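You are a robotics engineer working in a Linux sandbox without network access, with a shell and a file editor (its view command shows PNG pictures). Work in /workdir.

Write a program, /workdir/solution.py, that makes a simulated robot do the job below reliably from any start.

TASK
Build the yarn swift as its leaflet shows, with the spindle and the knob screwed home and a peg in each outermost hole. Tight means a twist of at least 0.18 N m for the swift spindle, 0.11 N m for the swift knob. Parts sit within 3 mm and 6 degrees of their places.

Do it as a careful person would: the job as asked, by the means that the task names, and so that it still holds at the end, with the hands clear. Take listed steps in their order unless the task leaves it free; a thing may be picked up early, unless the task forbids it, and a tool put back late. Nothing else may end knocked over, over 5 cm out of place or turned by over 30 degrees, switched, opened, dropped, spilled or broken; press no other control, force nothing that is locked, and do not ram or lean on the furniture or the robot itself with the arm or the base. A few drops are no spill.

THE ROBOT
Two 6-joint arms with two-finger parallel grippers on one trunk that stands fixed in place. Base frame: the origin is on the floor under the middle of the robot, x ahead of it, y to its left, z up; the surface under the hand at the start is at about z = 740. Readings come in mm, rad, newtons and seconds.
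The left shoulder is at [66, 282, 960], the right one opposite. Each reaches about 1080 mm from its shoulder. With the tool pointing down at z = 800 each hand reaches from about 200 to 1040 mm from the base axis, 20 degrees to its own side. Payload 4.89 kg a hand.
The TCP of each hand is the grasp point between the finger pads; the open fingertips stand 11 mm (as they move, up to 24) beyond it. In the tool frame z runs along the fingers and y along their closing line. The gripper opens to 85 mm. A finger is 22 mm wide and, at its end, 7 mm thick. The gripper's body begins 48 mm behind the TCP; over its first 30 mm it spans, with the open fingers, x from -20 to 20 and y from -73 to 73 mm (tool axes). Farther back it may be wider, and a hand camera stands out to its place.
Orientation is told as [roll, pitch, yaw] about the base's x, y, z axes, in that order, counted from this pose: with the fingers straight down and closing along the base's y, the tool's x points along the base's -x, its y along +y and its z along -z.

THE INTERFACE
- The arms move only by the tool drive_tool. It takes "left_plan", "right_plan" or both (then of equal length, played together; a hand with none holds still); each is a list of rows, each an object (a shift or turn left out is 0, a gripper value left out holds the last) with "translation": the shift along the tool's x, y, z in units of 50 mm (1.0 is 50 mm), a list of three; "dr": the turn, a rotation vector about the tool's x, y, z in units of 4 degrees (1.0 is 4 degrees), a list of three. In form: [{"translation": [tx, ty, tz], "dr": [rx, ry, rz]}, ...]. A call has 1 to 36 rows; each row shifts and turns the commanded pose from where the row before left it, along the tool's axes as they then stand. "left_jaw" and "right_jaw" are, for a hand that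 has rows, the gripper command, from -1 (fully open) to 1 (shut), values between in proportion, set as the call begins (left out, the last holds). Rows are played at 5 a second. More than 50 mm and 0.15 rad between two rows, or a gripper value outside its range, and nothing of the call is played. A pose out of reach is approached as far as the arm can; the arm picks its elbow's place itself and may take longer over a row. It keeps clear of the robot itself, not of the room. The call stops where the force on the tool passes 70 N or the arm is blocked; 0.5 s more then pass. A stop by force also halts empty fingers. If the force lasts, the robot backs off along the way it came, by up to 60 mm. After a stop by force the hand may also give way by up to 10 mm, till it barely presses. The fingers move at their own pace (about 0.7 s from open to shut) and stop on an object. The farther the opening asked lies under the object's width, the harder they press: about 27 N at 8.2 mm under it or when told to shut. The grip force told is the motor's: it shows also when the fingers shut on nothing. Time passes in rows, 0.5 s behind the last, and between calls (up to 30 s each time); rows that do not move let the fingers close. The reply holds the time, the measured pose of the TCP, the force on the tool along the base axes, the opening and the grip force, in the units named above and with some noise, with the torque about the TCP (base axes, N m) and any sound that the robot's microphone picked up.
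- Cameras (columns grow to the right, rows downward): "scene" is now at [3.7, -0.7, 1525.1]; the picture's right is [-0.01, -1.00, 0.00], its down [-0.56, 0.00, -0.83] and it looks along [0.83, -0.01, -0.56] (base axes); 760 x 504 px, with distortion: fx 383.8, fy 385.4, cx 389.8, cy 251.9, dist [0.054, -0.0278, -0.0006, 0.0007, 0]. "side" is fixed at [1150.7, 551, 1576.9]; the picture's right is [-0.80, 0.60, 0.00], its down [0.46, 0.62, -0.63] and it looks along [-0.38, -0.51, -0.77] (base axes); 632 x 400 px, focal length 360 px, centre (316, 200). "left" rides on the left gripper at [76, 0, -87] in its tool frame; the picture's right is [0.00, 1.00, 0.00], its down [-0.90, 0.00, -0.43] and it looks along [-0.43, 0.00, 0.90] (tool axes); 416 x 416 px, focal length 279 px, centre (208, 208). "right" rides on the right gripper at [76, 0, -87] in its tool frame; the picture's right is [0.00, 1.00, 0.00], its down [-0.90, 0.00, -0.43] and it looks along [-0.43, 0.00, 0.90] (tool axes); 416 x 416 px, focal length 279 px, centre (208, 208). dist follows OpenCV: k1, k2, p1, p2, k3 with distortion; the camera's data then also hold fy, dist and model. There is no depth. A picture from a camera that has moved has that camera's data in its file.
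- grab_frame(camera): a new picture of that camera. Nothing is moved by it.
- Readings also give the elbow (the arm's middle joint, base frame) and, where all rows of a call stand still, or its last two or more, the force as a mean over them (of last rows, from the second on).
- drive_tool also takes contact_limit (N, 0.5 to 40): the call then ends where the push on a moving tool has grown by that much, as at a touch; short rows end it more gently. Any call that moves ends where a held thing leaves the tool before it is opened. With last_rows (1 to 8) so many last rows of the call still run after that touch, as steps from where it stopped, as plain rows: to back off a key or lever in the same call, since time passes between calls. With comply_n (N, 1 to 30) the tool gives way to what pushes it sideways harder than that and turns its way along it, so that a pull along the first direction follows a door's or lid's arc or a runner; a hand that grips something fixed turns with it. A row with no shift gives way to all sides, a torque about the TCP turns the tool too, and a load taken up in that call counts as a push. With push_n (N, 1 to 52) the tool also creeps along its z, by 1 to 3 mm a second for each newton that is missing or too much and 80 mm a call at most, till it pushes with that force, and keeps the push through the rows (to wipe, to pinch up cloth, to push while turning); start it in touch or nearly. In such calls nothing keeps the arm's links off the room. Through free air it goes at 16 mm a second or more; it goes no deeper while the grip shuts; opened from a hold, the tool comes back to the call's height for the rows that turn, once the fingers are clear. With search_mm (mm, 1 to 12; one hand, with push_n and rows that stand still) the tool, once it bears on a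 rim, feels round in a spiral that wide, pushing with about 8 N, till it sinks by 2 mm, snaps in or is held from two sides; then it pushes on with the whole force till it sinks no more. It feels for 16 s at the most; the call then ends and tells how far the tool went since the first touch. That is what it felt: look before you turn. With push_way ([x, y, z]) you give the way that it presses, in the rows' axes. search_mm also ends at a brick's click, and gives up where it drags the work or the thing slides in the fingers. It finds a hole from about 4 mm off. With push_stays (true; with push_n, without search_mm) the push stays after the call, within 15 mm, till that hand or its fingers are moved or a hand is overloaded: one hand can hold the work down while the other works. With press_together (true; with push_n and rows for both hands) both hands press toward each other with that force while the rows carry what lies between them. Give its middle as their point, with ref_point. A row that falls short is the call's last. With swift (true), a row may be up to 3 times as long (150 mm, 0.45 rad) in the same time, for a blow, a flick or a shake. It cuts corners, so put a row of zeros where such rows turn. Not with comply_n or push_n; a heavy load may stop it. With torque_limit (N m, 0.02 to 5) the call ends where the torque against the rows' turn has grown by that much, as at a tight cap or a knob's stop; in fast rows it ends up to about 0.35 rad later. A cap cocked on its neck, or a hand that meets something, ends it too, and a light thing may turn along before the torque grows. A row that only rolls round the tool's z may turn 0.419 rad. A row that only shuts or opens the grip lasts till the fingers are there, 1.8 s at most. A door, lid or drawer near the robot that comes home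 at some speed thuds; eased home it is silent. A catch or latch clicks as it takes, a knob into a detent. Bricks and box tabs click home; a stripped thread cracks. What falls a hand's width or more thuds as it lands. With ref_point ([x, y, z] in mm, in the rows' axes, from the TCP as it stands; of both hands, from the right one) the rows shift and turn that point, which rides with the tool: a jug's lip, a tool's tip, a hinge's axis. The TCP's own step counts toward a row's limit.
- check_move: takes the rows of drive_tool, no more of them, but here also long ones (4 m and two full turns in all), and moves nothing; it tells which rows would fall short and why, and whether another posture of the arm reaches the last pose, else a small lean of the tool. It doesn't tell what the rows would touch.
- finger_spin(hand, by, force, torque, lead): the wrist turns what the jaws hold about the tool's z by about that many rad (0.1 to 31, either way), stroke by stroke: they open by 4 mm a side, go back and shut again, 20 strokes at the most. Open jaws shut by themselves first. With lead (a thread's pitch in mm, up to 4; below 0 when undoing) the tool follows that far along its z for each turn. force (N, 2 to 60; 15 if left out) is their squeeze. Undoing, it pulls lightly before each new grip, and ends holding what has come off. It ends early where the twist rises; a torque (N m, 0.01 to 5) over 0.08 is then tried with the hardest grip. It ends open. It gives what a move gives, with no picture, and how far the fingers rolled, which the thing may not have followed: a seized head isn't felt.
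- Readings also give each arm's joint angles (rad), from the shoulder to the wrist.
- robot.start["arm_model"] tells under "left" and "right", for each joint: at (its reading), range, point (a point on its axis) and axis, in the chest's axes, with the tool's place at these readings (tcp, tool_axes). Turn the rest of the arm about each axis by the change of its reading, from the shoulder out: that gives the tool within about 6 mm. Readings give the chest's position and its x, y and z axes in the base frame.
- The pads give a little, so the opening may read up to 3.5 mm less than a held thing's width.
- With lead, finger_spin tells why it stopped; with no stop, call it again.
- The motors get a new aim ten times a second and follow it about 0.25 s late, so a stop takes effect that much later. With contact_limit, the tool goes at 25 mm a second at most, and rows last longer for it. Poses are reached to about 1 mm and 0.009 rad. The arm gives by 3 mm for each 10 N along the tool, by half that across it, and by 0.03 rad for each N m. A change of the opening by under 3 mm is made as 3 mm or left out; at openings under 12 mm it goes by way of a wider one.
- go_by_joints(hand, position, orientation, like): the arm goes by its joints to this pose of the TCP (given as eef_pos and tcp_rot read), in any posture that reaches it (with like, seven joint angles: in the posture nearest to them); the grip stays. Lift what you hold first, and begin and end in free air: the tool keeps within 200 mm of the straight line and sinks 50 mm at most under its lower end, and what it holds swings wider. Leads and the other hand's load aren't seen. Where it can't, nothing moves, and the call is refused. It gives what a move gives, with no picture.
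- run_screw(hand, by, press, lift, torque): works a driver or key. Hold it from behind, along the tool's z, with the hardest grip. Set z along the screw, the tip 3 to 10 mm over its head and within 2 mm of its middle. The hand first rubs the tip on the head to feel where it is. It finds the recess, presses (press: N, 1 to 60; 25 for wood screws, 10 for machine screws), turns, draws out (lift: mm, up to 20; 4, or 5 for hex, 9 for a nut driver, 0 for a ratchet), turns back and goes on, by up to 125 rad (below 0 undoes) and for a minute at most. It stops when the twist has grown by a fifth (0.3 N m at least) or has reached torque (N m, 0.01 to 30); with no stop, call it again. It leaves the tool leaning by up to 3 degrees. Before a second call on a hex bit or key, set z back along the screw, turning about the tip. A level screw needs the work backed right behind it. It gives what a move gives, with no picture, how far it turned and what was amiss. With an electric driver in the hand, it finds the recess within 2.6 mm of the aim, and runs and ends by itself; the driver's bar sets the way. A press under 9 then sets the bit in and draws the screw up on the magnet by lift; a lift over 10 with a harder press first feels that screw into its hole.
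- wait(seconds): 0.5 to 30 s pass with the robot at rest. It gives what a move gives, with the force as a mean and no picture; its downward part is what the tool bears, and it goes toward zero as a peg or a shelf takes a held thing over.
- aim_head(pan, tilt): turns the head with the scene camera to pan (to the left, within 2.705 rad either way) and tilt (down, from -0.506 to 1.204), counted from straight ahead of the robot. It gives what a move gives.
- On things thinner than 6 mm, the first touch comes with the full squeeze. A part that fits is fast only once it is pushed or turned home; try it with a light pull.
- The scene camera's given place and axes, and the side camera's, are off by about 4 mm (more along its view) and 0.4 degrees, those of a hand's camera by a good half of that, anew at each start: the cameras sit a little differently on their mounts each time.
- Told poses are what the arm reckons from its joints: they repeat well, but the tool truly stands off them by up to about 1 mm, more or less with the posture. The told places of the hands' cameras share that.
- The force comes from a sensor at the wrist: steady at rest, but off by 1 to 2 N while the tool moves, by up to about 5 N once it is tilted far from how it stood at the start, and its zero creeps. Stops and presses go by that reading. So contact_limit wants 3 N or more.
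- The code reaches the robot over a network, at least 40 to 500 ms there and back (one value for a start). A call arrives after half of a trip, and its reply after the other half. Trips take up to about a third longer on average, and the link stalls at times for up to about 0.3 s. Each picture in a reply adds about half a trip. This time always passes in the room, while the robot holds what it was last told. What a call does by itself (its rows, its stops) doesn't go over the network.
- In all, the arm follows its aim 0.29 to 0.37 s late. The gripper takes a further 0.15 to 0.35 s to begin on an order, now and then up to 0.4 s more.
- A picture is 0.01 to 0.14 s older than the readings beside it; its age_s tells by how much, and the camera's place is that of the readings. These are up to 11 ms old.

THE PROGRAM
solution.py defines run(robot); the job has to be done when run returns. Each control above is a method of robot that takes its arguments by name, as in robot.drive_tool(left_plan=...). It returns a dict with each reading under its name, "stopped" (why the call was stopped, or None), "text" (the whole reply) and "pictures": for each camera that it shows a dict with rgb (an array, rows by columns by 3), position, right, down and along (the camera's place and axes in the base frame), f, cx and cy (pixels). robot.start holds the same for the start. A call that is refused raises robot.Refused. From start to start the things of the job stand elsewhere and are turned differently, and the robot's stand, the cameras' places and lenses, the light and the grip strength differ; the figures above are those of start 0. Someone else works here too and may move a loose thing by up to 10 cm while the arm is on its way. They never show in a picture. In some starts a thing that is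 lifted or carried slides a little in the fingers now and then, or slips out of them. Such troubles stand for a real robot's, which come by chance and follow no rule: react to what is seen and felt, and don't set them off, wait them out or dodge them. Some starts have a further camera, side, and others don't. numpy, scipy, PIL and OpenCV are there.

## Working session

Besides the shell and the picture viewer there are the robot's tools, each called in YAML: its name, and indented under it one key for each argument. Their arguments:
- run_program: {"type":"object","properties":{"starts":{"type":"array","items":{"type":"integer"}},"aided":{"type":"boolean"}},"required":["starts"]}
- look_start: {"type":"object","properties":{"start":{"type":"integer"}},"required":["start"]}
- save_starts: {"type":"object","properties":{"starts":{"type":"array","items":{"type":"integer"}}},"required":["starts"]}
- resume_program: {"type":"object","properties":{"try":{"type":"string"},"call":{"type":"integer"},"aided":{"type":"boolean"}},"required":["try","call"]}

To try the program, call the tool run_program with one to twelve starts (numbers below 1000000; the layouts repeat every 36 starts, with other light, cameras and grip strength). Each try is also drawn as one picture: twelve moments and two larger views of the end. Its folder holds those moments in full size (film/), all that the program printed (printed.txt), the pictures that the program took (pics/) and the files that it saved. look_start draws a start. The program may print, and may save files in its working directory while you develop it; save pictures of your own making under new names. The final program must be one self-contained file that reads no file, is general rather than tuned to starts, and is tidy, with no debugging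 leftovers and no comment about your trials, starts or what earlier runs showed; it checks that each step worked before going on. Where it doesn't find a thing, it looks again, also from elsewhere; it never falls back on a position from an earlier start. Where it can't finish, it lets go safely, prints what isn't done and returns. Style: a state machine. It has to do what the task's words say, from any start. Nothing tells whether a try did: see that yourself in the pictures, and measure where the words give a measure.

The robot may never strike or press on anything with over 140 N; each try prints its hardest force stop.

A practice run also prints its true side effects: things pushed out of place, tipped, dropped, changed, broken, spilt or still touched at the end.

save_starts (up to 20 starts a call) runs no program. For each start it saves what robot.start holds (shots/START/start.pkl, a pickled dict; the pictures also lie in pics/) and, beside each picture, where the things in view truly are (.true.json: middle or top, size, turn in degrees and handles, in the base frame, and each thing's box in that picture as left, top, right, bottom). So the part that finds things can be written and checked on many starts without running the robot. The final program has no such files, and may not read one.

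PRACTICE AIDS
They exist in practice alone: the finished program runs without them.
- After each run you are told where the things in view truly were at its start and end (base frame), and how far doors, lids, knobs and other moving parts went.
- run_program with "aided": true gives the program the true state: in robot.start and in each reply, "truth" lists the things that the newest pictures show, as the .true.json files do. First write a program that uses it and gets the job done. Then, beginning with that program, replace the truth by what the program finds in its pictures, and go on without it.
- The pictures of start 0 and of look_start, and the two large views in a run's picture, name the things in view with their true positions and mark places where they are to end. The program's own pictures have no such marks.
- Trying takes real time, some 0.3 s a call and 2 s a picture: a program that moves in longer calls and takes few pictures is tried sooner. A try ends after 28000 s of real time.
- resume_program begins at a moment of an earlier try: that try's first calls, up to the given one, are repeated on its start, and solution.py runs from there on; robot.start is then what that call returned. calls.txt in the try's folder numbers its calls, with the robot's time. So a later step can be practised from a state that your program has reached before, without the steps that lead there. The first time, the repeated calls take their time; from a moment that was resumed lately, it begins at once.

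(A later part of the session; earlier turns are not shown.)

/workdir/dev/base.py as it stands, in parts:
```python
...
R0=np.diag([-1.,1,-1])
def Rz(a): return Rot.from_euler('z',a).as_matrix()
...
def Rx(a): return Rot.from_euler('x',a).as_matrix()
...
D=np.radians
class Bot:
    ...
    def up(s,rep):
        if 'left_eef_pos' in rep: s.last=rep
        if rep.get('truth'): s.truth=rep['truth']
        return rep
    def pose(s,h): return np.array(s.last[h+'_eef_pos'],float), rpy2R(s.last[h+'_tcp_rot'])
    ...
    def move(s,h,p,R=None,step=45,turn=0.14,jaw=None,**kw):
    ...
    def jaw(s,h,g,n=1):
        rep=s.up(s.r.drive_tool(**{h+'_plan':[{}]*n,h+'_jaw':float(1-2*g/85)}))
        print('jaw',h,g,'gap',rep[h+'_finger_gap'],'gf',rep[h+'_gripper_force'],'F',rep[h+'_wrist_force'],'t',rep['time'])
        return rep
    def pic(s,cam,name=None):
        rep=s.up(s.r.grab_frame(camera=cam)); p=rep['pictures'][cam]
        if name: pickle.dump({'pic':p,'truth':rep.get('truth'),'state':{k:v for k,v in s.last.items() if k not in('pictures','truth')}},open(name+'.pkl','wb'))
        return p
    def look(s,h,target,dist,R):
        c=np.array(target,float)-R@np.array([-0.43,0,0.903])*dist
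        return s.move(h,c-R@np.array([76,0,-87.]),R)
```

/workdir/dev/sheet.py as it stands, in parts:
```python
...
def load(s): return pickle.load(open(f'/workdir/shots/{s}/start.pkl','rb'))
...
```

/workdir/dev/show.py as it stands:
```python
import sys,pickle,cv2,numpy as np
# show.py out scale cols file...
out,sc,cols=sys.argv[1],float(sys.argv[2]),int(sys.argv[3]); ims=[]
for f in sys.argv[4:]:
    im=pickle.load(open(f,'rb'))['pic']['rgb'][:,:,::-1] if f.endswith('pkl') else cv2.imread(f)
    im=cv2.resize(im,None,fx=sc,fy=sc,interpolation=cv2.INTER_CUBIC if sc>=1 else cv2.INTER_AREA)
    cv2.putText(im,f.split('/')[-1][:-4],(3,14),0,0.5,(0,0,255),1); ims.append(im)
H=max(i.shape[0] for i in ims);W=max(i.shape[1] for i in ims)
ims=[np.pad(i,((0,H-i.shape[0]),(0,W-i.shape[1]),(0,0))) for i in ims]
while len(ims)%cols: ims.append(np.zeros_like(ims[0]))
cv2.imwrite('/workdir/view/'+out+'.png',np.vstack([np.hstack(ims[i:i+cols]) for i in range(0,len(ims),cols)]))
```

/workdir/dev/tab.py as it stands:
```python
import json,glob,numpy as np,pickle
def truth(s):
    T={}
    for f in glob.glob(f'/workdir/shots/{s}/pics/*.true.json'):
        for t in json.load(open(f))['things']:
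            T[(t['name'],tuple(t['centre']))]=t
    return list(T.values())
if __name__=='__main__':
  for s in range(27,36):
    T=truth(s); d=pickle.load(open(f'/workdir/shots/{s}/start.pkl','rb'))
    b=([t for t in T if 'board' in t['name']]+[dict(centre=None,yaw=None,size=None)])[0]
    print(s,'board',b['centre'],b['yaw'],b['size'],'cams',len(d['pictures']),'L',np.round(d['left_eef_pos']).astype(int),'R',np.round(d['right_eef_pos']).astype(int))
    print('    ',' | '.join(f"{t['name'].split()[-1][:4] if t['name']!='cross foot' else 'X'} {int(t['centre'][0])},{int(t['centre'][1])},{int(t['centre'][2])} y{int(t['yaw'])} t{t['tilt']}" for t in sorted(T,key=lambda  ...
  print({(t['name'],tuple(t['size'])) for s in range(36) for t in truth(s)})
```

View /workdir/view/a.png

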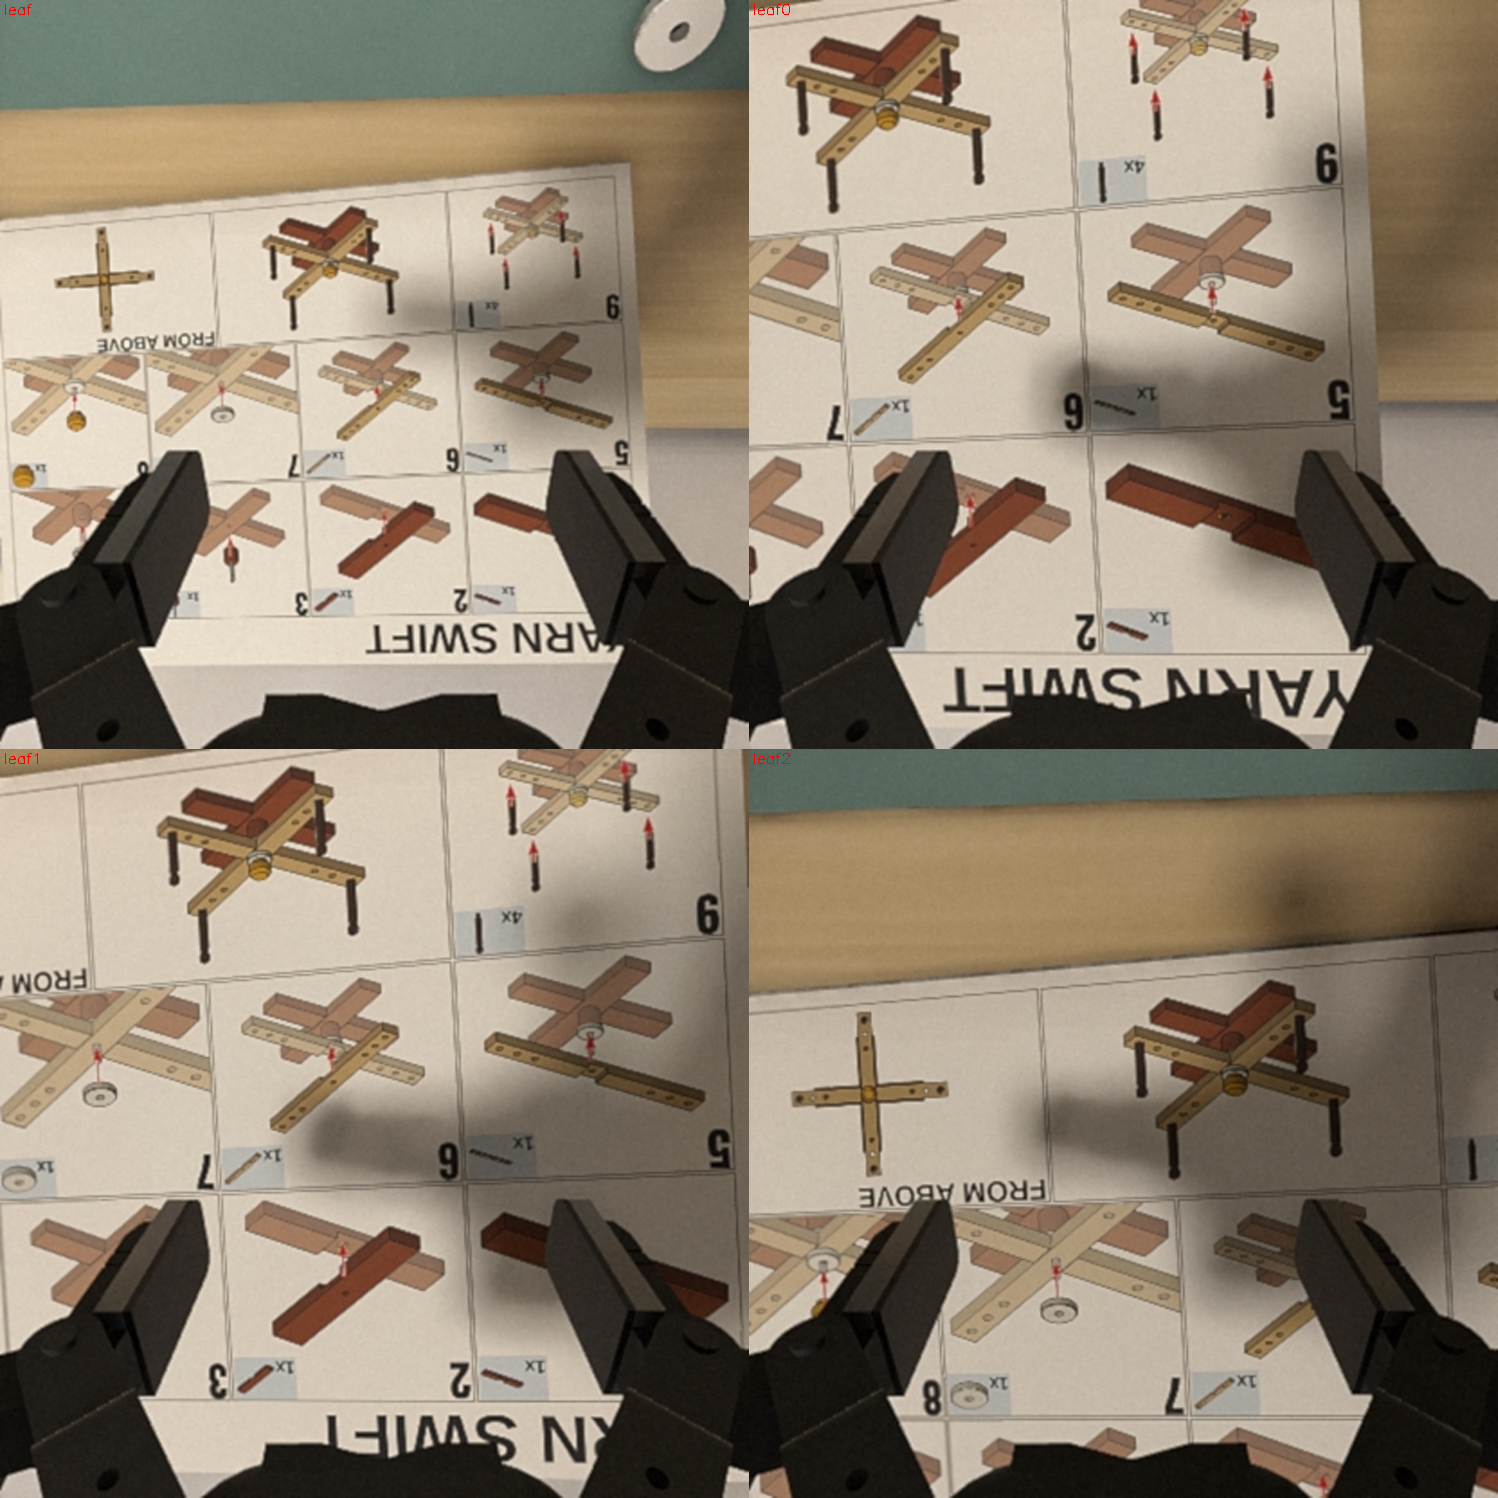

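View /workdir/view/b.png

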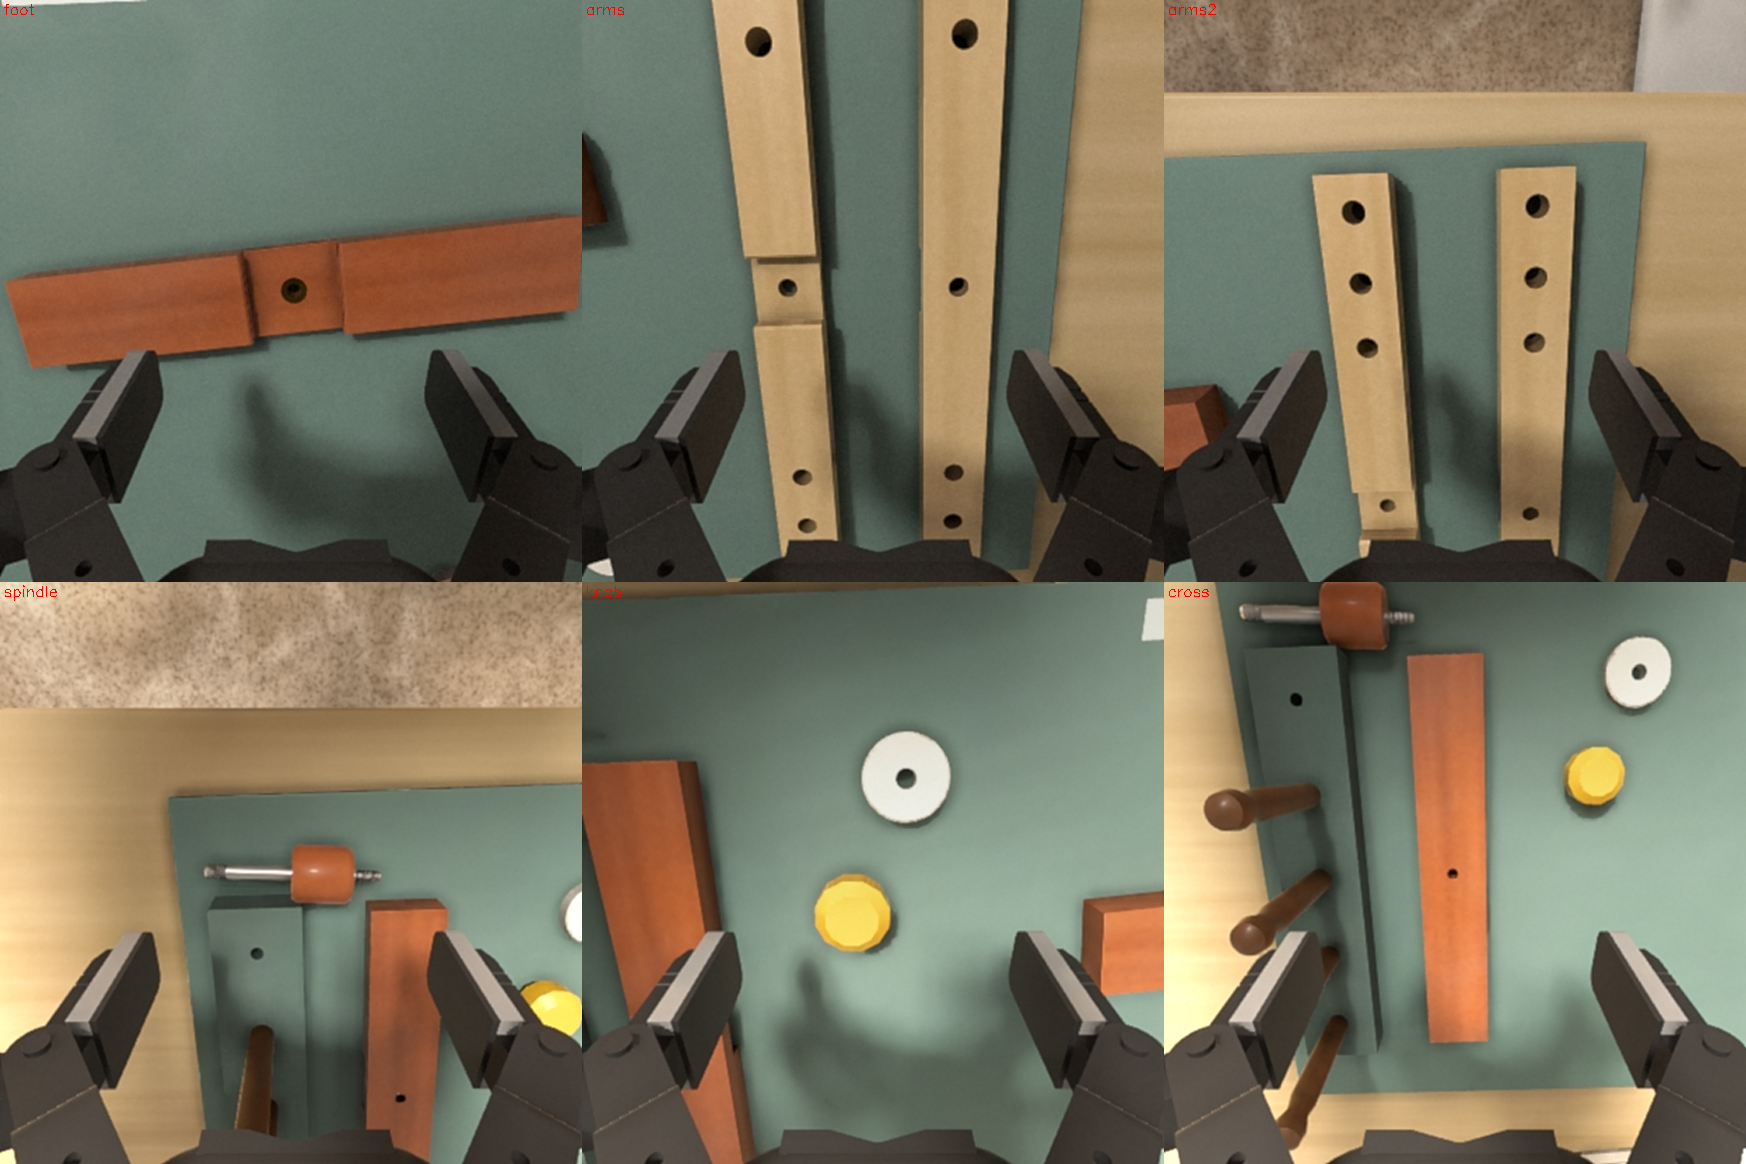

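```bash
cd /workdir
cat > dev/meas.py <<'E'
import pickle,numpy as np,cv2,sys
def rect(p,c,z,size,res=0.125,yaw=0):
    n=(np.array(size)/res).astype(int)
    u,v=np.meshgrid((np.arange(n[0])-n[0]/2)*res,(np.arange(n[1])-n[1]/2)*res)
    a=np.radians(yaw); X=np.stack([c[0]+u*np.cos(a)+v*np.sin(a),c[1]+u*np.sin(a)-v*np.cos(a),0*u+z],-1)-p['position']
    w=X@p['along']; mx=p['cx']+p['f']*(X@p['right'])/w; my=p['cy']+p['f']*(X@p['down'])/w
    im=cv2.remap(p['rgb'],(mx-.5).astype('f4'),(my-.5).astype('f4'),cv2.INTER_CUBIC)[:,:,::-1].copy()
    for k in range(-200,201,5):
        x=int(n[0]/2+k/res); y=int(n[1]/2+k/res)
        cv2.line(im,(x,0),(x,12 if k%10==0 else 6),(0,0,255),1); cv2.line(im,(0,y),(12 if k%10==0 else 6,y),(0,0,255),1)
        if k%10==0: cv2.putText(im,str(k),(x-8,24),0,0.35,(0,0,255))
    return im
L=lambda n:pickle.load(open(f'/workdir/runs/003_start0/{n}.pkl','rb'))['pic']
if __name__=='__main__':
    ims=[rect(L('spindle'),(657,-247),764,(110,44),yaw=-91),rect(L('foot'),(745,126),767,(110,50),yaw=-84),rect(L('arms'),(780,327),765,(110,40),yaw=2),rect(L('arms2'),(780-125,327-4.4),765,(110,40),yaw=2)]
    cv2.imwrite('/workdir/view/a.png',np.vstack(ims))
E
python3 dev/meas.py
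python3 - <<'E'
import pickle
for s in range(0,36,3):
    d=pickle.load(open(f'/workdir/shots/{s}/start.pkl','rb'))
    print(s,[(c,p['rgb'].shape[:2],p['f'],p['cx'],p.get('dist') is not None) for c,p in d['pictures'].items()],d['chest position'],d['head pan, tilt'])
E
cat > dev/e2.py <<'E'
def run(robot):
    b=Bot(robot); h='left'
    def z(n=1,row={}):
        r=b.up(robot.drive_tool(left_plan=[row]*n)); print('   ',row,n,r['left_eef_pos'],r['left_tcp_rot'],r['time'])
    b.move(h,[700,250,850],R0); z(); z(3)
    b.move(h,[700,250,850],R0); b.move(h,[700,250,850],R0); b.move(h,[700,250,850],R0)
    for k in range(4): z(1,{'translation':[0.006,0,0]})
    for k in range(4): z(1,{'translation':[-0.006,0,0]})
    for k in range(3): z(1,{'translation':[0,0.01,0]})
    for k in range(3): z(1,{'translation':[0,-0.01,0]})
    for k in range(3): z(1,{'dr':[0,0,0.05]})
    for k in range(3): z(1,{'dr':[0,0.05,0]})
    for k in range(2):
        z(3,{'translation':[0,0.9,0]}); z(3,{'translation':[0,-0.9,0]})
    for g in (85,60,45,30,15,0):
        b.move(h,[850,130,790],R0); b.jaw(h,g)
        r=b.move(h,[850,130,750],R0,step=2,contact_limit=4)
        r=b.up(robot.wait(seconds=0.5)); print('  TIP',g,r['left_finger_gap'],r['left_eef_pos'],r['left_wrist_force'])
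    print(r['text'])
    b.move(h,[850,130,790],R0)
    for g in (0,14,30,40,60,85):
        b.jaw(h,g); b.pic(h,f'fing{g}')
    b.move(h,[700,250,900],R0)
    b.move('right',[700,-150,900],R0)
    R=Rx(D(-70))@Rz(D(-90))@R0
    b.look(h,[700,-150,990],280,R); b.pic(h,'other')
    b.move('right',[700,-150,900],Rz(D(-90))@R0);b.pic(h,'other2')
    b.jaw('right',30); b.move('right',[700,-150,900],Rz(D(90))@R0);b.pic(h,'other3')
E
cat dev/base.py dev/e2.py > solution.py
```

```text
0 [('scene', (504, 760), 383.8, 389.8, True), ('right', (416, 416), 279.2, 208.0, False), ('left', (416, 416), 279.2, 208.0, False), ('side', (400, 632), 360.2, 316.0, False)] [0.1, 0.0, 960.0] [-0.009, 0.59]
3 [('scene', (504, 760), 350.8, 389.8, True), ('right', (416, 416), 279.2, 208.0, False), ('left', (416, 416), 279.2, 208.0, False), ('side', (400, 632), 425.6, 316.0, False)] [0.1, -0.2, 960.1] [0.028, 0.775]
6 [('scene', (504, 760), 314.5, 389.8, True), ('right', (416, 416), 279.2, 208.0, False), ('left', (416, 416), 279.2, 208.0, False), ('side', (400, 632), 528.7, 316.0, False)] [-0.3, 0.0, 959.9] [0.056, 0.719]
9 [('scene', (504, 760), 332.4, 389.8, True), ('right', (416, 416), 279.2, 208.0, False), ('left', (416, 416), 279.2, 208.0, False), ('side', (400, 632), 430.0, 316.0, False)] [-0.2, 0.1, 960.1] [0.274, 0.749]
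12 [('scene', (504, 760), 335.1, 389.8, True), ('right', (416, 416), 279.2, 208.0, False), ('left', (416, 416), 279.2, 208.0, False), ('side', (400, 632), 549.5, 316.0, False)] [0.1, -0.0, 960.1] [0.061, 0.752]
15 [('scene', (504, 760), 383.5, 389.8, True), ('right', (416, 416), 279.2, 208.0, False), ('left', (416, 416), 279.2, 208.0, False), ('side', (400, 632), 359.4, 316.0, False)] [0.1, 0.1, 960.1] [-0.099, 0.658]
18 [('scene', (504, 760), 336.0, 389.8, True), ('right', (416, 416), 279.2, 208.0, False), ('left', (416, 416), 279.2, 208.0, False), ('side', (400, 632), 474.6, 316.0, False)] [0.0, 0.0, 960.1] [-0.11, 0.761]
21 [('scene', (504, 760), 386.7, 389.8, True), ('right', (416, 416), 279.2, 208.0, False), ('left', (416, 416), 279.2, 208.0, False), ('side', (400, 632), 536.7, 316.0, False)] [0.0, -0.0, 960.0] [0.12, 0.689]
24 [('scene', (504, 760), 326.9, 389.8, True), ('right', (416, 416), 279.2, 208.0, False), ('left', (416, 416), 279.2, 208.0, False), ('side', (400, 632), 460.3, 316.0, False)] [-0.1, 0.1, 960.0] [0.098, 0.778]
27 [('scene', (504, 760), 349.7, 389.8, True), ('right', (416, 416), 279.2, 208.0, False), ('left', (416, 416), 279.2, 208.0, False), ('side', (400, 632), 358.3, 316.0, False)] [0.0, 0.2, 959.9] [0.098, 0.745]
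30 [('scene', (504, 760), 312.0, 389.8, True), ('right', (416, 416), 279.2, 208.0, False), ('left', (416, 416), 279.2, 208.0, False), ('side', (400, 632), 409.6, 316.0, False)] [-0.1, -0.2, 959.9] [-0.049, 0.775]
33 [('scene', (504, 760), 332.3, 389.8, True), ('right', (416, 416), 279.2, 208.0, False), ('left', (416, 416), 279.2, 208.0, False), ('side', (400, 632), 539.0, 316.0, False)] [0.1, -0.0, 960.1] [0.155, 0.81]
```

run_program:
  starts: [0]

```text
start 0: the program ran to its end; ended at 104 s after 76 calls; force stops 0; side effects: none; picture: runs/004_start0/film.png
truly, at the start (base frame, mm): swift foot middle [745.0, 126.0, 758.0], turned -84.0 degrees; cross foot middle [796.0, -182.0, 758.0], turned 2.0 degrees; nylon washer middle [683.0, -79.0, 753.0], turned -90.0 degrees; nylon washer middle [931.0, 219.0, 753.0], turned 18.0 degrees; swift arm middle [780.0, 327.0, 757.0], turned 2.0 degrees; swift arm middle [778.0, 402.0, 757.0], turned 2.0 degrees; yarn peg middle [749.0, -264.0, 806.0], turned -88.0 degrees; yarn peg middle [799.0, -262.0, 806.0], turned -88.0 degrees; yarn peg middle [849.0, -261.0, 806.0], turned -88.0 degrees; yarn peg middle [899.0, -259.0, 806.0], turned -88.0 degrees; swift spindle middle [657.0, -247.0, 764.0], turned -91.0 degrees; swift knob middle [739.0, -101.0, 760.0], turned -76.0 degrees; peg holder middle [799.0, -262.0, 760.0], turned -88.0 degrees; yarn swift project board middle [788.0, 72.0, 744.0], turned -88.0 degrees
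truly, at the end (base frame, mm): swift foot middle [745.0, 126.0, 758.0], turned -84.0 degrees; cross foot middle [796.0, -182.0, 758.0], turned 2.0 degrees; nylon washer middle [683.0, -79.0, 753.0], turned -90.0 degrees; nylon washer middle [931.0, 219.0, 753.0], turned 18.0 degrees; swift arm middle [780.0, 327.0, 757.0], turned 2.0 degrees; swift arm middle [778.0, 402.0, 757.0], turned 2.0 degrees; yarn peg middle [749.0, -264.0, 806.0], turned -88.0 degrees; yarn peg middle [799.0, -262.0, 806.0], turned -88.0 degrees; yarn peg middle [849.0, -261.0, 806.0], turned -88.0 degrees; yarn peg middle [899.0, -259.0, 806.0], turned -88.0 degrees; swift spindle middle [658.0, -247.0, 764.0], turned -2.0 degrees; swift knob middle [739.0, -101.0, 760.0], turned -76.0 degrees; peg holder middle [799.0, -262.0, 760.0], turned -88.0 degrees; yarn swift project board middle [788.0, 72.0, 744.0], turned -88.0 degrees
he row's line, as far along as the tool got
  TIP 15 15.2 [849.7, 130.1, 774.1] [-0.5, -0.1, 0.3]
move left [850. 130. 790.] err [ 0.3  0.1 -0.6] rot [-0.17  0.17  0.  ] F [0.4, 0.0, -0.7] gap 15.2 t 70.9 stop None
jaw left 0 gap 0.0 gf 19.2 F [0.6, 0.0, -0.2] t 72.2
move left [850. 130. 750.] err [ 0.6 -0.1 23.7] rot [ 0.29  0.11 -0.  ] F [-0.1, -0.2, 1.1] gap 0.0 t 75.0 stop stopped in row 10 (left hand): the force on the tool changed by as much as was asked; the commanded pose now lies on the row's line, as far along as the tool got
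  TIP 0 0.0 [850.6, 129.9, 773.7] [0.0, -0.3, 0.6]
time: 76.2
left_eef_pos: [850.6, 129.9, 773.7]
left_tcp_rot: [0.005, 0.004, 0.0]
left_wrist_force: [0.0, -0.3, 0.6]
left_mean force: [-0.09, -0.21, 0.8]
left_wrist_torque: [0.04, 0.0, 0.0]
left_finger_gap: 0.0
left_gripper_force: 19.0
left_joint angles: [0.194, 1.061, 0.0, 0.908, 1.963, 1.576, 0.194]
left_elbow: [423.1, 342.1, 1168.0]
right_eef_pos: [667.7, -375.4, 1049.1]
right_tcp_rot: [-0.002, -0.002, 0.0]
right_wrist_force: [0.5, -0.1, 0.2]
right_mean force: [0.64, -0.14, 0.19]
right_wrist_torque: [0.02, 0.07, 0.0]
right_finger_gap: 85.1
right_gripper_force: 0.0
right_joint angles: [-0.148, 0.262, 0.0, 1.513, 1.777, 1.573, -0.148]
right_elbow: [169.9, -429.1, 1371.1]
chest position: [0.1, 0.0, 960.0]
chest axes: [[1.0, 0.0, 0.0], [0.0, 1.0, 0.0], [0.0, 0.0, 1.0]]
head pan, tilt: [-0.009, 0.59]
move left [850. 130. 790.] err [-0.3  0.1  0.2] rot [-0.17 -0.4  -0.  ] F [0.1, 0.2, 0.1] gap 0.0 t 77.1 stop None
jaw left 0 gap 0.0 gf 19.7 F [0.2, 0.1, -0.1] t 78.1
jaw left 14 gap 14.1 gf 0.1 F [0.2, 0.1, 0.0] t 79.9
jaw left 30 gap 30.0 gf 0.0 F [0.1, 0.1, 0.0] t 81.5
jaw left 40 gap 40.1 gf 0.1 F [0.1, 0.0, 0.2] t 82.9
jaw left 60 gap 60.0 gf 0.1 F [0.2, 0.2, 0.0] t 84.5
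jaw left 85 gap 84.7 gf 0.2 F [0.2, 0.0, 0.0] t 86.1
move left [700. 250. 900.] err [ 0.4  0.1 -0.6] rot [ 0.11  0.11 -0.11] F [-0.3, 0.1, 0.4] gap 84.7 t 89.0 stop None
move right [ 700. -150.  900.] err [0.  0.8 0. ] rot [-0.23 -0.11 -0.  ] F [1.5, 0.3, 0.4] gap 85.1 t 91.2 stop None
move left [ 700.     21.02 1005.  ] err [-1.3   1.48  1.1 ] rot [-0.42 -0.04  0.1 ] F [-1.7, -2.0, -1.4] gap 84.7 t 95.6 stop None
move right [ 700. -150.  900.] err [0.4 0.1 0.4] rot [ 0.    0.11 -0.13] F [0.3, -0.2, 0.1] gap 85.1 t 99.0 stop None
jaw right 30 gap 30.4 gf 0.0 F [-0.1, -0.1, 0.1] t 100.8
move right [ 700. -150.  900.] err [ 0.4 -0.8  0.2] rot [  0.27  -0.2  106.08] F [0.1, -0.9, 0.0] gap 30.4 t 103.6 stop None
```

View /workdir/view/a.png

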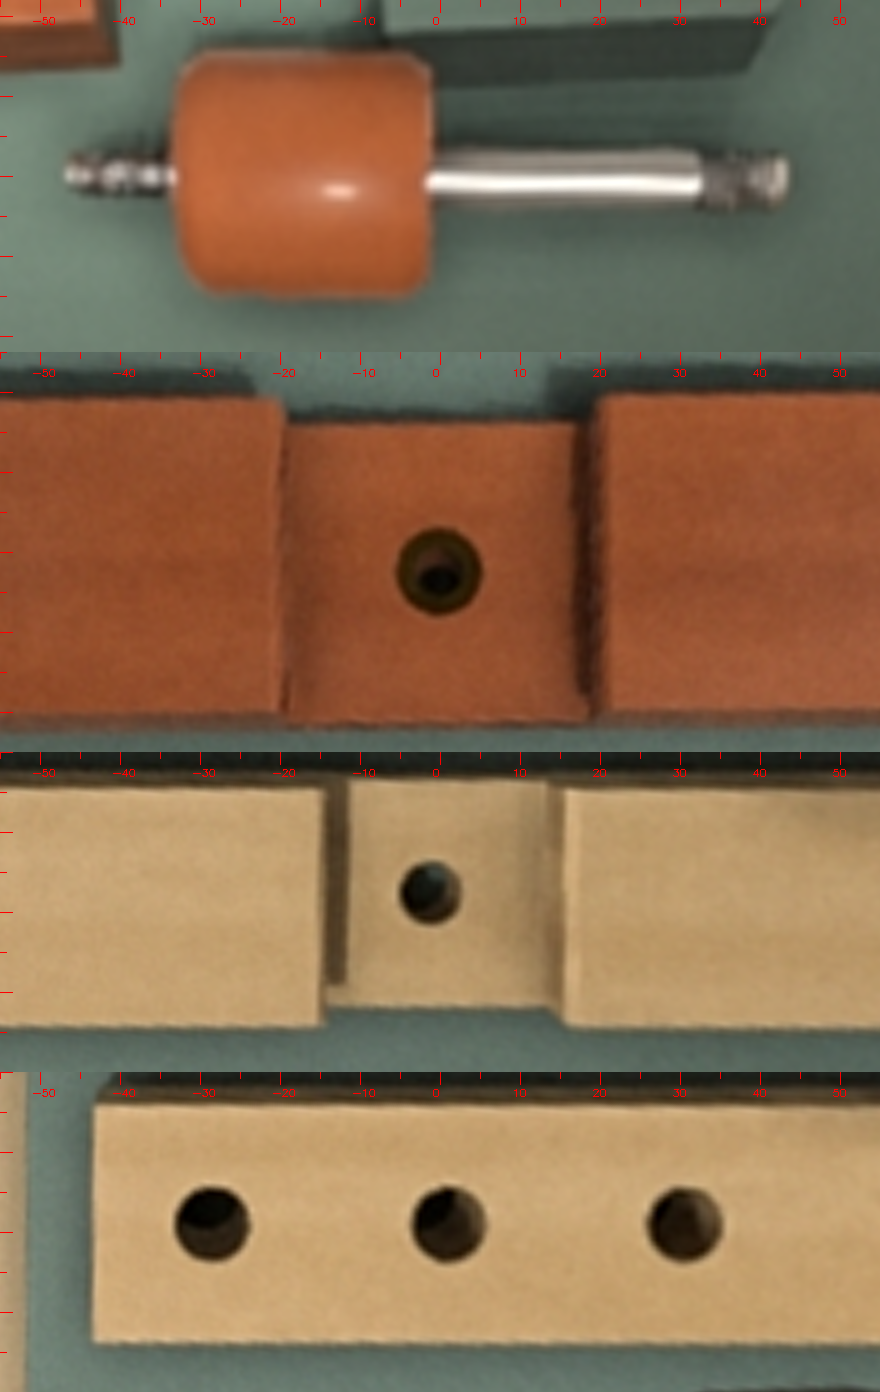

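```bash
cd /workdir; r=runs/004_start0; grep -v '^left_\|^right_\|^chest\|^head' $r/printed.txt | cut -c1-130 | head -62 | grep -v '^move left \[850'; python3 dev/show.py a 1 3 $r/fing0.pkl $r/fing30.pkl $r/fing60.pkl $r/other.pkl $r/other2.pkl $r/other3.pkl
```

```text
move left [700. 250. 850.] err [-0.3 -0.4 -0.4] rot [ 0.06  0.11 -0.11] F [-0.1, 0.3, 0.3] gap 85.1 t 1.7 stop None
    {} 1 [699.7, 249.8, 849.7] [0.0, -0.002, -0.002] 2.7
    {} 3 [699.7, 249.8, 849.7] [0.0, -0.002, -0.002] 4.1
move left [700. 250. 850.] err [-0.3 -0.2 -0.2] rot [ 0.    0.   -0.11] F [-0.7, 0.2, 0.0] gap 85.1 t 5.1 stop None
move left [700. 250. 850.] err [ 0.8 -0.3  0.7] rot [ 0.    0.   -0.11] F [-0.5, 0.3, 0.1] gap 85.1 t 6.0 stop None
move left [700. 250. 850.] err [-0.4  0.9 -0.4] rot [0.   0.   0.52] F [-0.1, 0.0, -0.2] gap 85.1 t 7.0 stop None
    {'translation': [0.006, 0, 0]} 1 [699.7, 250.8, 849.7] [0.0, 0.0, 0.007] 8.0
    {'translation': [0.006, 0, 0]} 1 [699.7, 250.8, 849.7] [0.0, 0.0, 0.007] 9.0
    {'translation': [0.006, 0, 0]} 1 [698.4, 250.7, 849.6] [0.0, -0.002, 0.007] 9.9
    {'translation': [0.006, 0, 0]} 1 [698.5, 250.7, 849.6] [0.0, 0.0, 0.007] 10.9
    {'translation': [-0.006, 0, 0]} 1 [698.5, 250.7, 849.6] [0.0, 0.0, 0.007] 11.9
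    {'translation': [-0.006, 0, 0]} 1 [698.5, 250.7, 849.6] [0.0, 0.0, 0.007] 12.9
    {'translation': [-0.006, 0, 0]} 1 [699.8, 251.0, 849.7] [0.0, 0.0, 0.007] 13.9
    {'translation': [-0.006, 0, 0]} 1 [699.8, 251.0, 849.8] [0.0, -0.002, 0.007] 14.8
    {'translation': [0, 0.01, 0]} 1 [699.8, 251.0, 849.8] [0.0, 0.0, 0.007] 15.8
    {'translation': [0, 0.01, 0]} 1 [699.8, 251.8, 849.3] [0.0, 0.0, 0.007] 16.8
    {'translation': [0, 0.01, 0]} 1 [699.8, 251.8, 849.3] [0.0, -0.002, 0.007] 17.8
    {'translation': [0, -0.01, 0]} 1 [699.8, 251.8, 849.3] [0.0, 0.0, 0.007] 18.8
    {'translation': [0, -0.01, 0]} 1 [699.7, 250.8, 849.5] [0.0, -0.002, 0.007] 19.7
    {'translation': [0, -0.01, 0]} 1 [699.7, 251.0, 849.5] [0.0, -0.002, 0.007] 20.7
    {'dr': [0, 0, 0.05]} 1 [699.7, 251.0, 849.5] [0.0, -0.002, 0.007] 21.7
    {'dr': [0, 0, 0.05]} 1 [699.7, 250.9, 849.5] [0.0, -0.002, -0.002] 22.6
    {'dr': [0, 0, 0.05]} 1 [699.7, 251.0, 849.5] [0.0, 0.0, -0.002] 23.6
    {'dr': [0, 0.05, 0]} 1 [699.8, 250.9, 849.6] [0.0, 0.009, -0.002] 24.6
    {'dr': [0, 0.05, 0]} 1 [699.8, 250.9, 849.5] [0.0, 0.009, -0.002] 25.6
    {'dr': [0, 0.05, 0]} 1 [699.8, 250.9, 849.5] [0.0, 0.009, -0.002] 26.6
    {'translation': [0, 0.9, 0]} 3 [700.9, 384.5, 849.7] [0.0, 0.016, -0.002] 28.8
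    {'translation': [0, -0.9, 0]} 3 [700.0, 249.7, 849.8] [0.002, 0.016, -0.002] 30.3
    {'translation': [0, 0.9, 0]} 3 [700.8, 385.4, 849.5] [-0.004, 0.014, -0.002] 31.7
    {'translation': [0, -0.9, 0]} 3 [700.3, 251.0, 849.4] [0.0, 0.016, 0.0] 34.0
jaw left 85 gap 85.1 gf 0.0 F [-0.4, 0.1, 0.1] t 38.5
  TIP 85 85.1 [849.1, 129.0, 760.7] [-0.3, 0.0, 0.5]
jaw left 60 gap 60.4 gf 0.0 F [-0.6, 0.0, -0.1] t 46.3
  TIP 60 60.4 [849.9, 130.0, 768.6] [-0.6, 0.6, 0.2]
jaw left 45 gap 45.2 gf 0.1 F [-0.1, 0.5, -0.6] t 53.0
  TIP 45 45.2 [850.2, 129.6, 771.6] [-0.6, -0.1, 0.0]
jaw left 30 gap 30.4 gf 0.0 F [-0.5, 0.4, -0.3] t 59.5
  TIP 30 30.4 [850.3, 130.2, 773.4] [0.1, 0.7, 0.3]
jaw left 15 gap 15.2 gf 0.0 F [-0.2, 0.5, -0.6] t 66.0
  TIP 15 15.2 [849.7, 130.1, 774.1] [-0.5, -0.1, 0.3]
jaw left 0 gap 0.0 gf 19.2 F [0.6, 0.0, -0.2] t 72.2
  TIP 0 0.0 [850.6, 129.9, 773.7] [0.0, -0.3, 0.6]
time: 76.2
jaw left 0 gap 0.0 gf 19.7 F [0.2, 0.1, -0.1] t 78.1
jaw left 14 gap 14.1 gf 0.1 F [0.2, 0.1, 0.0] t 79.9
jaw left 30 gap 30.0 gf 0.0 F [0.1, 0.1, 0.0] t 81.5
jaw left 40 gap 40.1 gf 0.1 F [0.1, 0.0, 0.2] t 82.9
jaw left 60 gap 60.0 gf 0.1 F [0.2, 0.2, 0.0] t 84.5
jaw left 85 gap 84.7 gf 0.2 F [0.2, 0.0, 0.0] t 86.1
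```

View /workdir/view/a.png

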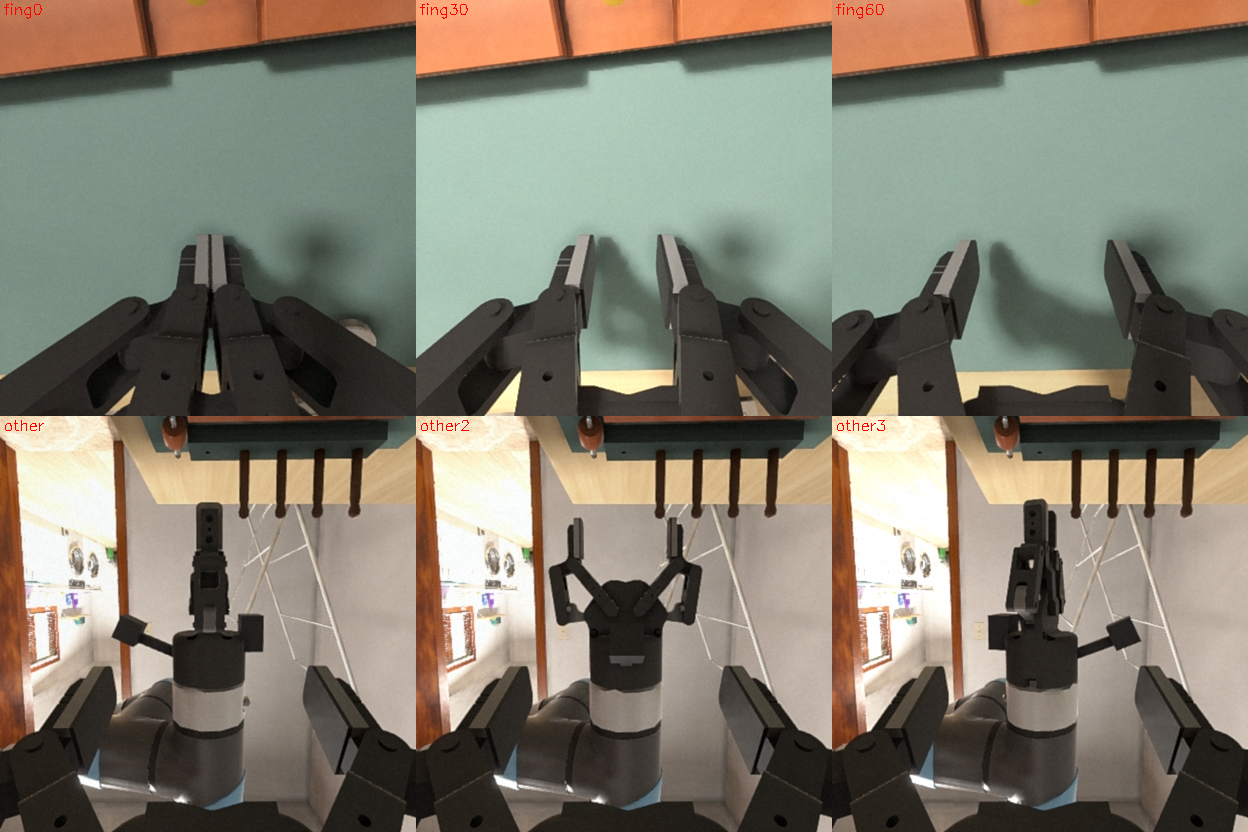

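```bash
cd /workdir
cat > dev/e3.py <<'E'
def run(robot):
    b=Bot(robot); h='left'
    p0,Ra=b.pose(h)
    b.move(h,[750,150,850],R0)
    cmd=np.array([750,150,850.]); rng=np.random.default_rng(0); log=[]
    def go(p,n=1,still=0):
        nonlocal cmd
        d=R0.T@(np.array(p)-cmd)/50/n; cmd=np.array(p,float)
        r=b.up(robot.drive_tool(left_plan=[{'translation':list(map(float,d))}]*n+[{}]*still))
        return np.array(r['left_eef_pos'])
    def settle():
        r=b.up(robot.wait(seconds=1.0)); return np.array(r['left_eef_pos'])
    print('A: from 6 mm above')
    for k in range(10):
        t=np.array([750+0.2*k,150+0.2*k,850.])
        go(t+[0,0,6]); a=go(t); c=settle(); print(t,a-t,c-t,b.last['left_tcp_rot'])
    print('B: from 3 mm aside')
    for k in range(10):
        t=np.array([750+0.2*k,150+0.2*k,850.])
        go(t+[3,3,0]); a=go(t); c=settle(); print(t,a-t,c-t,b.last['left_tcp_rot'])
    print('C: slow ramp')
    for k in range(24):
        t=np.array([752+0.2*k,152,850.]); a=go(t); print(t,a-t,b.last['left_joint angles'])
    print('D: descents')
    for k in range(6):
        t=np.array([750+0.3*k,150+0.3*k,850.])
        go(t+[0,0,20]); a=go(t,10); c=settle(); print(t,a-t,c-t,b.last['left_tcp_rot'])
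E
cat dev/base.py dev/e3.py > solution.py
```

```text
(no output)
```

run_program:
  starts: [0]

```text
start 0: the program ran to its end; ended at 130 s after 103 calls; force stops 0; side effects: none; picture: runs/005_start0/film.png
truly, at the start (base frame, mm): swift foot middle [745.0, 126.0, 758.0], turned -84.0 degrees; cross foot middle [796.0, -182.0, 758.0], turned 2.0 degrees; nylon washer middle [683.0, -79.0, 753.0], turned -90.0 degrees; nylon washer middle [931.0, 219.0, 753.0], turned 18.0 degrees; swift arm middle [780.0, 327.0, 757.0], turned 2.0 degrees; swift arm middle [778.0, 402.0, 757.0], turned 2.0 degrees; yarn peg middle [749.0, -264.0, 806.0], turned -88.0 degrees; yarn peg middle [799.0, -262.0, 806.0], turned -88.0 degrees; yarn peg middle [849.0, -261.0, 806.0], turned -88.0 degrees; yarn peg middle [899.0, -259.0, 806.0], turned -88.0 degrees; swift spindle middle [657.0, -247.0, 764.0], turned -91.0 degrees; swift knob middle [739.0, -101.0, 760.0], turned -76.0 degrees; peg holder middle [799.0, -262.0, 760.0], turned -88.0 degrees; yarn swift project board middle [788.0, 72.0, 744.0], turned -88.0 degrees
truly, at the end (base frame, mm): swift foot middle [745.0, 126.0, 758.0], turned -84.0 degrees; cross foot middle [796.0, -182.0, 758.0], turned 2.0 degrees; nylon washer middle [683.0, -79.0, 753.0], turned -90.0 degrees; nylon washer middle [931.0, 219.0, 753.0], turned 18.0 degrees; swift arm middle [780.0, 327.0, 757.0], turned 2.0 degrees; swift arm middle [778.0, 402.0, 757.0], turned 2.0 degrees; yarn peg middle [749.0, -264.0, 806.0], turned -88.0 degrees; yarn peg middle [799.0, -262.0, 806.0], turned -88.0 degrees; yarn peg middle [849.0, -261.0, 806.0], turned -88.0 degrees; yarn peg middle [899.0, -259.0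, 806.0], turned -88.0 degrees; swift spindle middle [657.0, -247.0, 764.0], turned -91.0 degrees; swift knob middle [739.0, -101.0, 760.0], turned -76.0 degrees; yarn swift project board middle [788.0, 72.0, 744.0], turned -88.0 degrees; peg holder middle [799.0, -262.0, 760.0], turned -88.0 degrees; yarn swift leaflet middle [1128.0, 36.0, 873.0], turned -83.0 degrees
2]
C: slow ramp
[752. 152. 850.] [-0.1 -0.1 -0.1] [0.188, 0.731, 0.0, 1.33, 2.061, 1.571, 0.187]
[752.2 152.  850. ] [-0.3 -0.1 -0.1] [0.188, 0.731, 0.0, 1.33, 2.061, 1.571, 0.187]
[752.4 152.  850. ] [ 0.4 -0.3 -0.1] [0.188, 0.733, 0.0, 1.326, 2.059, 1.571, 0.187]
[752.6 152.  850. ] [ 0.2 -0.3 -0.1] [0.188, 0.733, 0.0, 1.326, 2.059, 1.571, 0.187]
[752.8 152.  850. ] [ 0.  -0.3 -0.1] [0.188, 0.733, 0.0, 1.326, 2.059, 1.571, 0.187]
[753. 152. 850.] [-0.2 -0.3 -0.1] [0.188, 0.733, 0.0, 1.326, 2.059, 1.571, 0.187]
[753.2 152.  850. ] [-0.4 -0.3 -0.1] [0.188, 0.733, 0.0, 1.326, 2.059, 1.571, 0.187]
[753.4 152.  850. ] [ 0.4 -0.3 -0.1] [0.188, 0.735, 0.0, 1.321, 2.058, 1.571, 0.187]
[753.6 152.  850. ] [ 0.3 -0.3 -0.1] [0.188, 0.735, 0.0, 1.321, 2.058, 1.571, 0.187]
[753.8 152.  850. ] [ 0.1 -0.3 -0.1] [0.188, 0.735, 0.0, 1.321, 2.058, 1.571, 0.187]
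[754. 152. 850.] [-0.1 -0.3 -0.1] [0.188, 0.735, 0.0, 1.321, 2.058, 1.571, 0.187]
[754.2 152.  850. ] [-0.3 -0.3 -0.1] [0.188, 0.735, 0.0, 1.321, 2.058, 1.571, 0.187]
[754.4 152.  850. ] [-0.5 -0.3 -0.1] [0.188, 0.735, 0.0, 1.321, 2.058, 1.571, 0.187]
[754.6 152.  850. ] [ 0.2 -0.3  0. ] [0.187, 0.737, 0.0, 1.318, 2.056, 1.571, 0.187]
[754.8 152.  850. ] [ 0.  -0.3  0. ] [0.187, 0.737, 0.0, 1.318, 2.056, 1.571, 0.187]
[755. 152. 850.] [-0.2 -0.3  0. ] [0.187, 0.737, 0.0, 1.318, 2.056, 1.571, 0.187]
[755.2 152.  850. ] [-0.4 -0.3  0. ] [0.187, 0.737, 0.0, 1.318, 2.056, 1.571, 0.187]
[755.4 152.  850. ] [-0.6 -0.3  0. ] [0.187, 0.737, 0.0, 1.318, 2.056, 1.571, 0.187]
[755.6 152.  850. ] [ 0.4 -0.3 -0.2] [0.187, 0.74, 0.0, 1.314, 2.054, 1.571, 0.187]
[755.8 152.  850. ] [ 0.2 -0.4 -0.2] [0.187, 0.74, 0.0, 1.314, 2.054, 1.571, 0.187]
[756. 152. 850.] [ 0.  -0.4 -0.2] [0.187, 0.74, 0.0, 1.314, 2.054, 1.571, 0.187]
[756.2 152.  850. ] [-0.3 -0.4 -0.2] [0.187, 0.74, 0.0, 1.314, 2.054, 1.571, 0.187]
[756.4 152.  850. ] [ 0.5 -0.3 -0.1] [0.187, 0.742, 0.0, 1.311, 2.053, 1.571, 0.187]
[756.6 152.  850. ] [ 0.3 -0.3 -0.1] [0.187, 0.742, 0.0, 1.311, 2.053, 1.571, 0.187]
D: descents
[750. 150. 850.] [-0.1 -0.4 -0.4] [-0.1 -0.4 -0.3] [0.0, -0.002, -0.002]
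[750.3 150.3 850. ] [ 0.3  0.1 -0.3] [ 0.3  0.1 -0.2] [0.0, -0.002, -0.002]
[750.6 150.6 850. ] [ 0.2  0.  -0.5] [ 0.2  0.  -0.5] [0.0, -0.002, -0.002]
[750.9 150.9 850. ] [ 0.1  0.  -0.4] [ 0.   0.  -0.3] [0.0, -0.002, -0.002]
[751.2 151.2 850. ] [ 0.6 -0.3  0.2] [ 0.5 -0.3  0.2] [0.0, -0.002, -0.002]
[751.5 151.5 850. ] [ 0.2  0.5 -0.4] [ 0.2  0.5 -0.3] [0.0, -0.002, -0.002]
```

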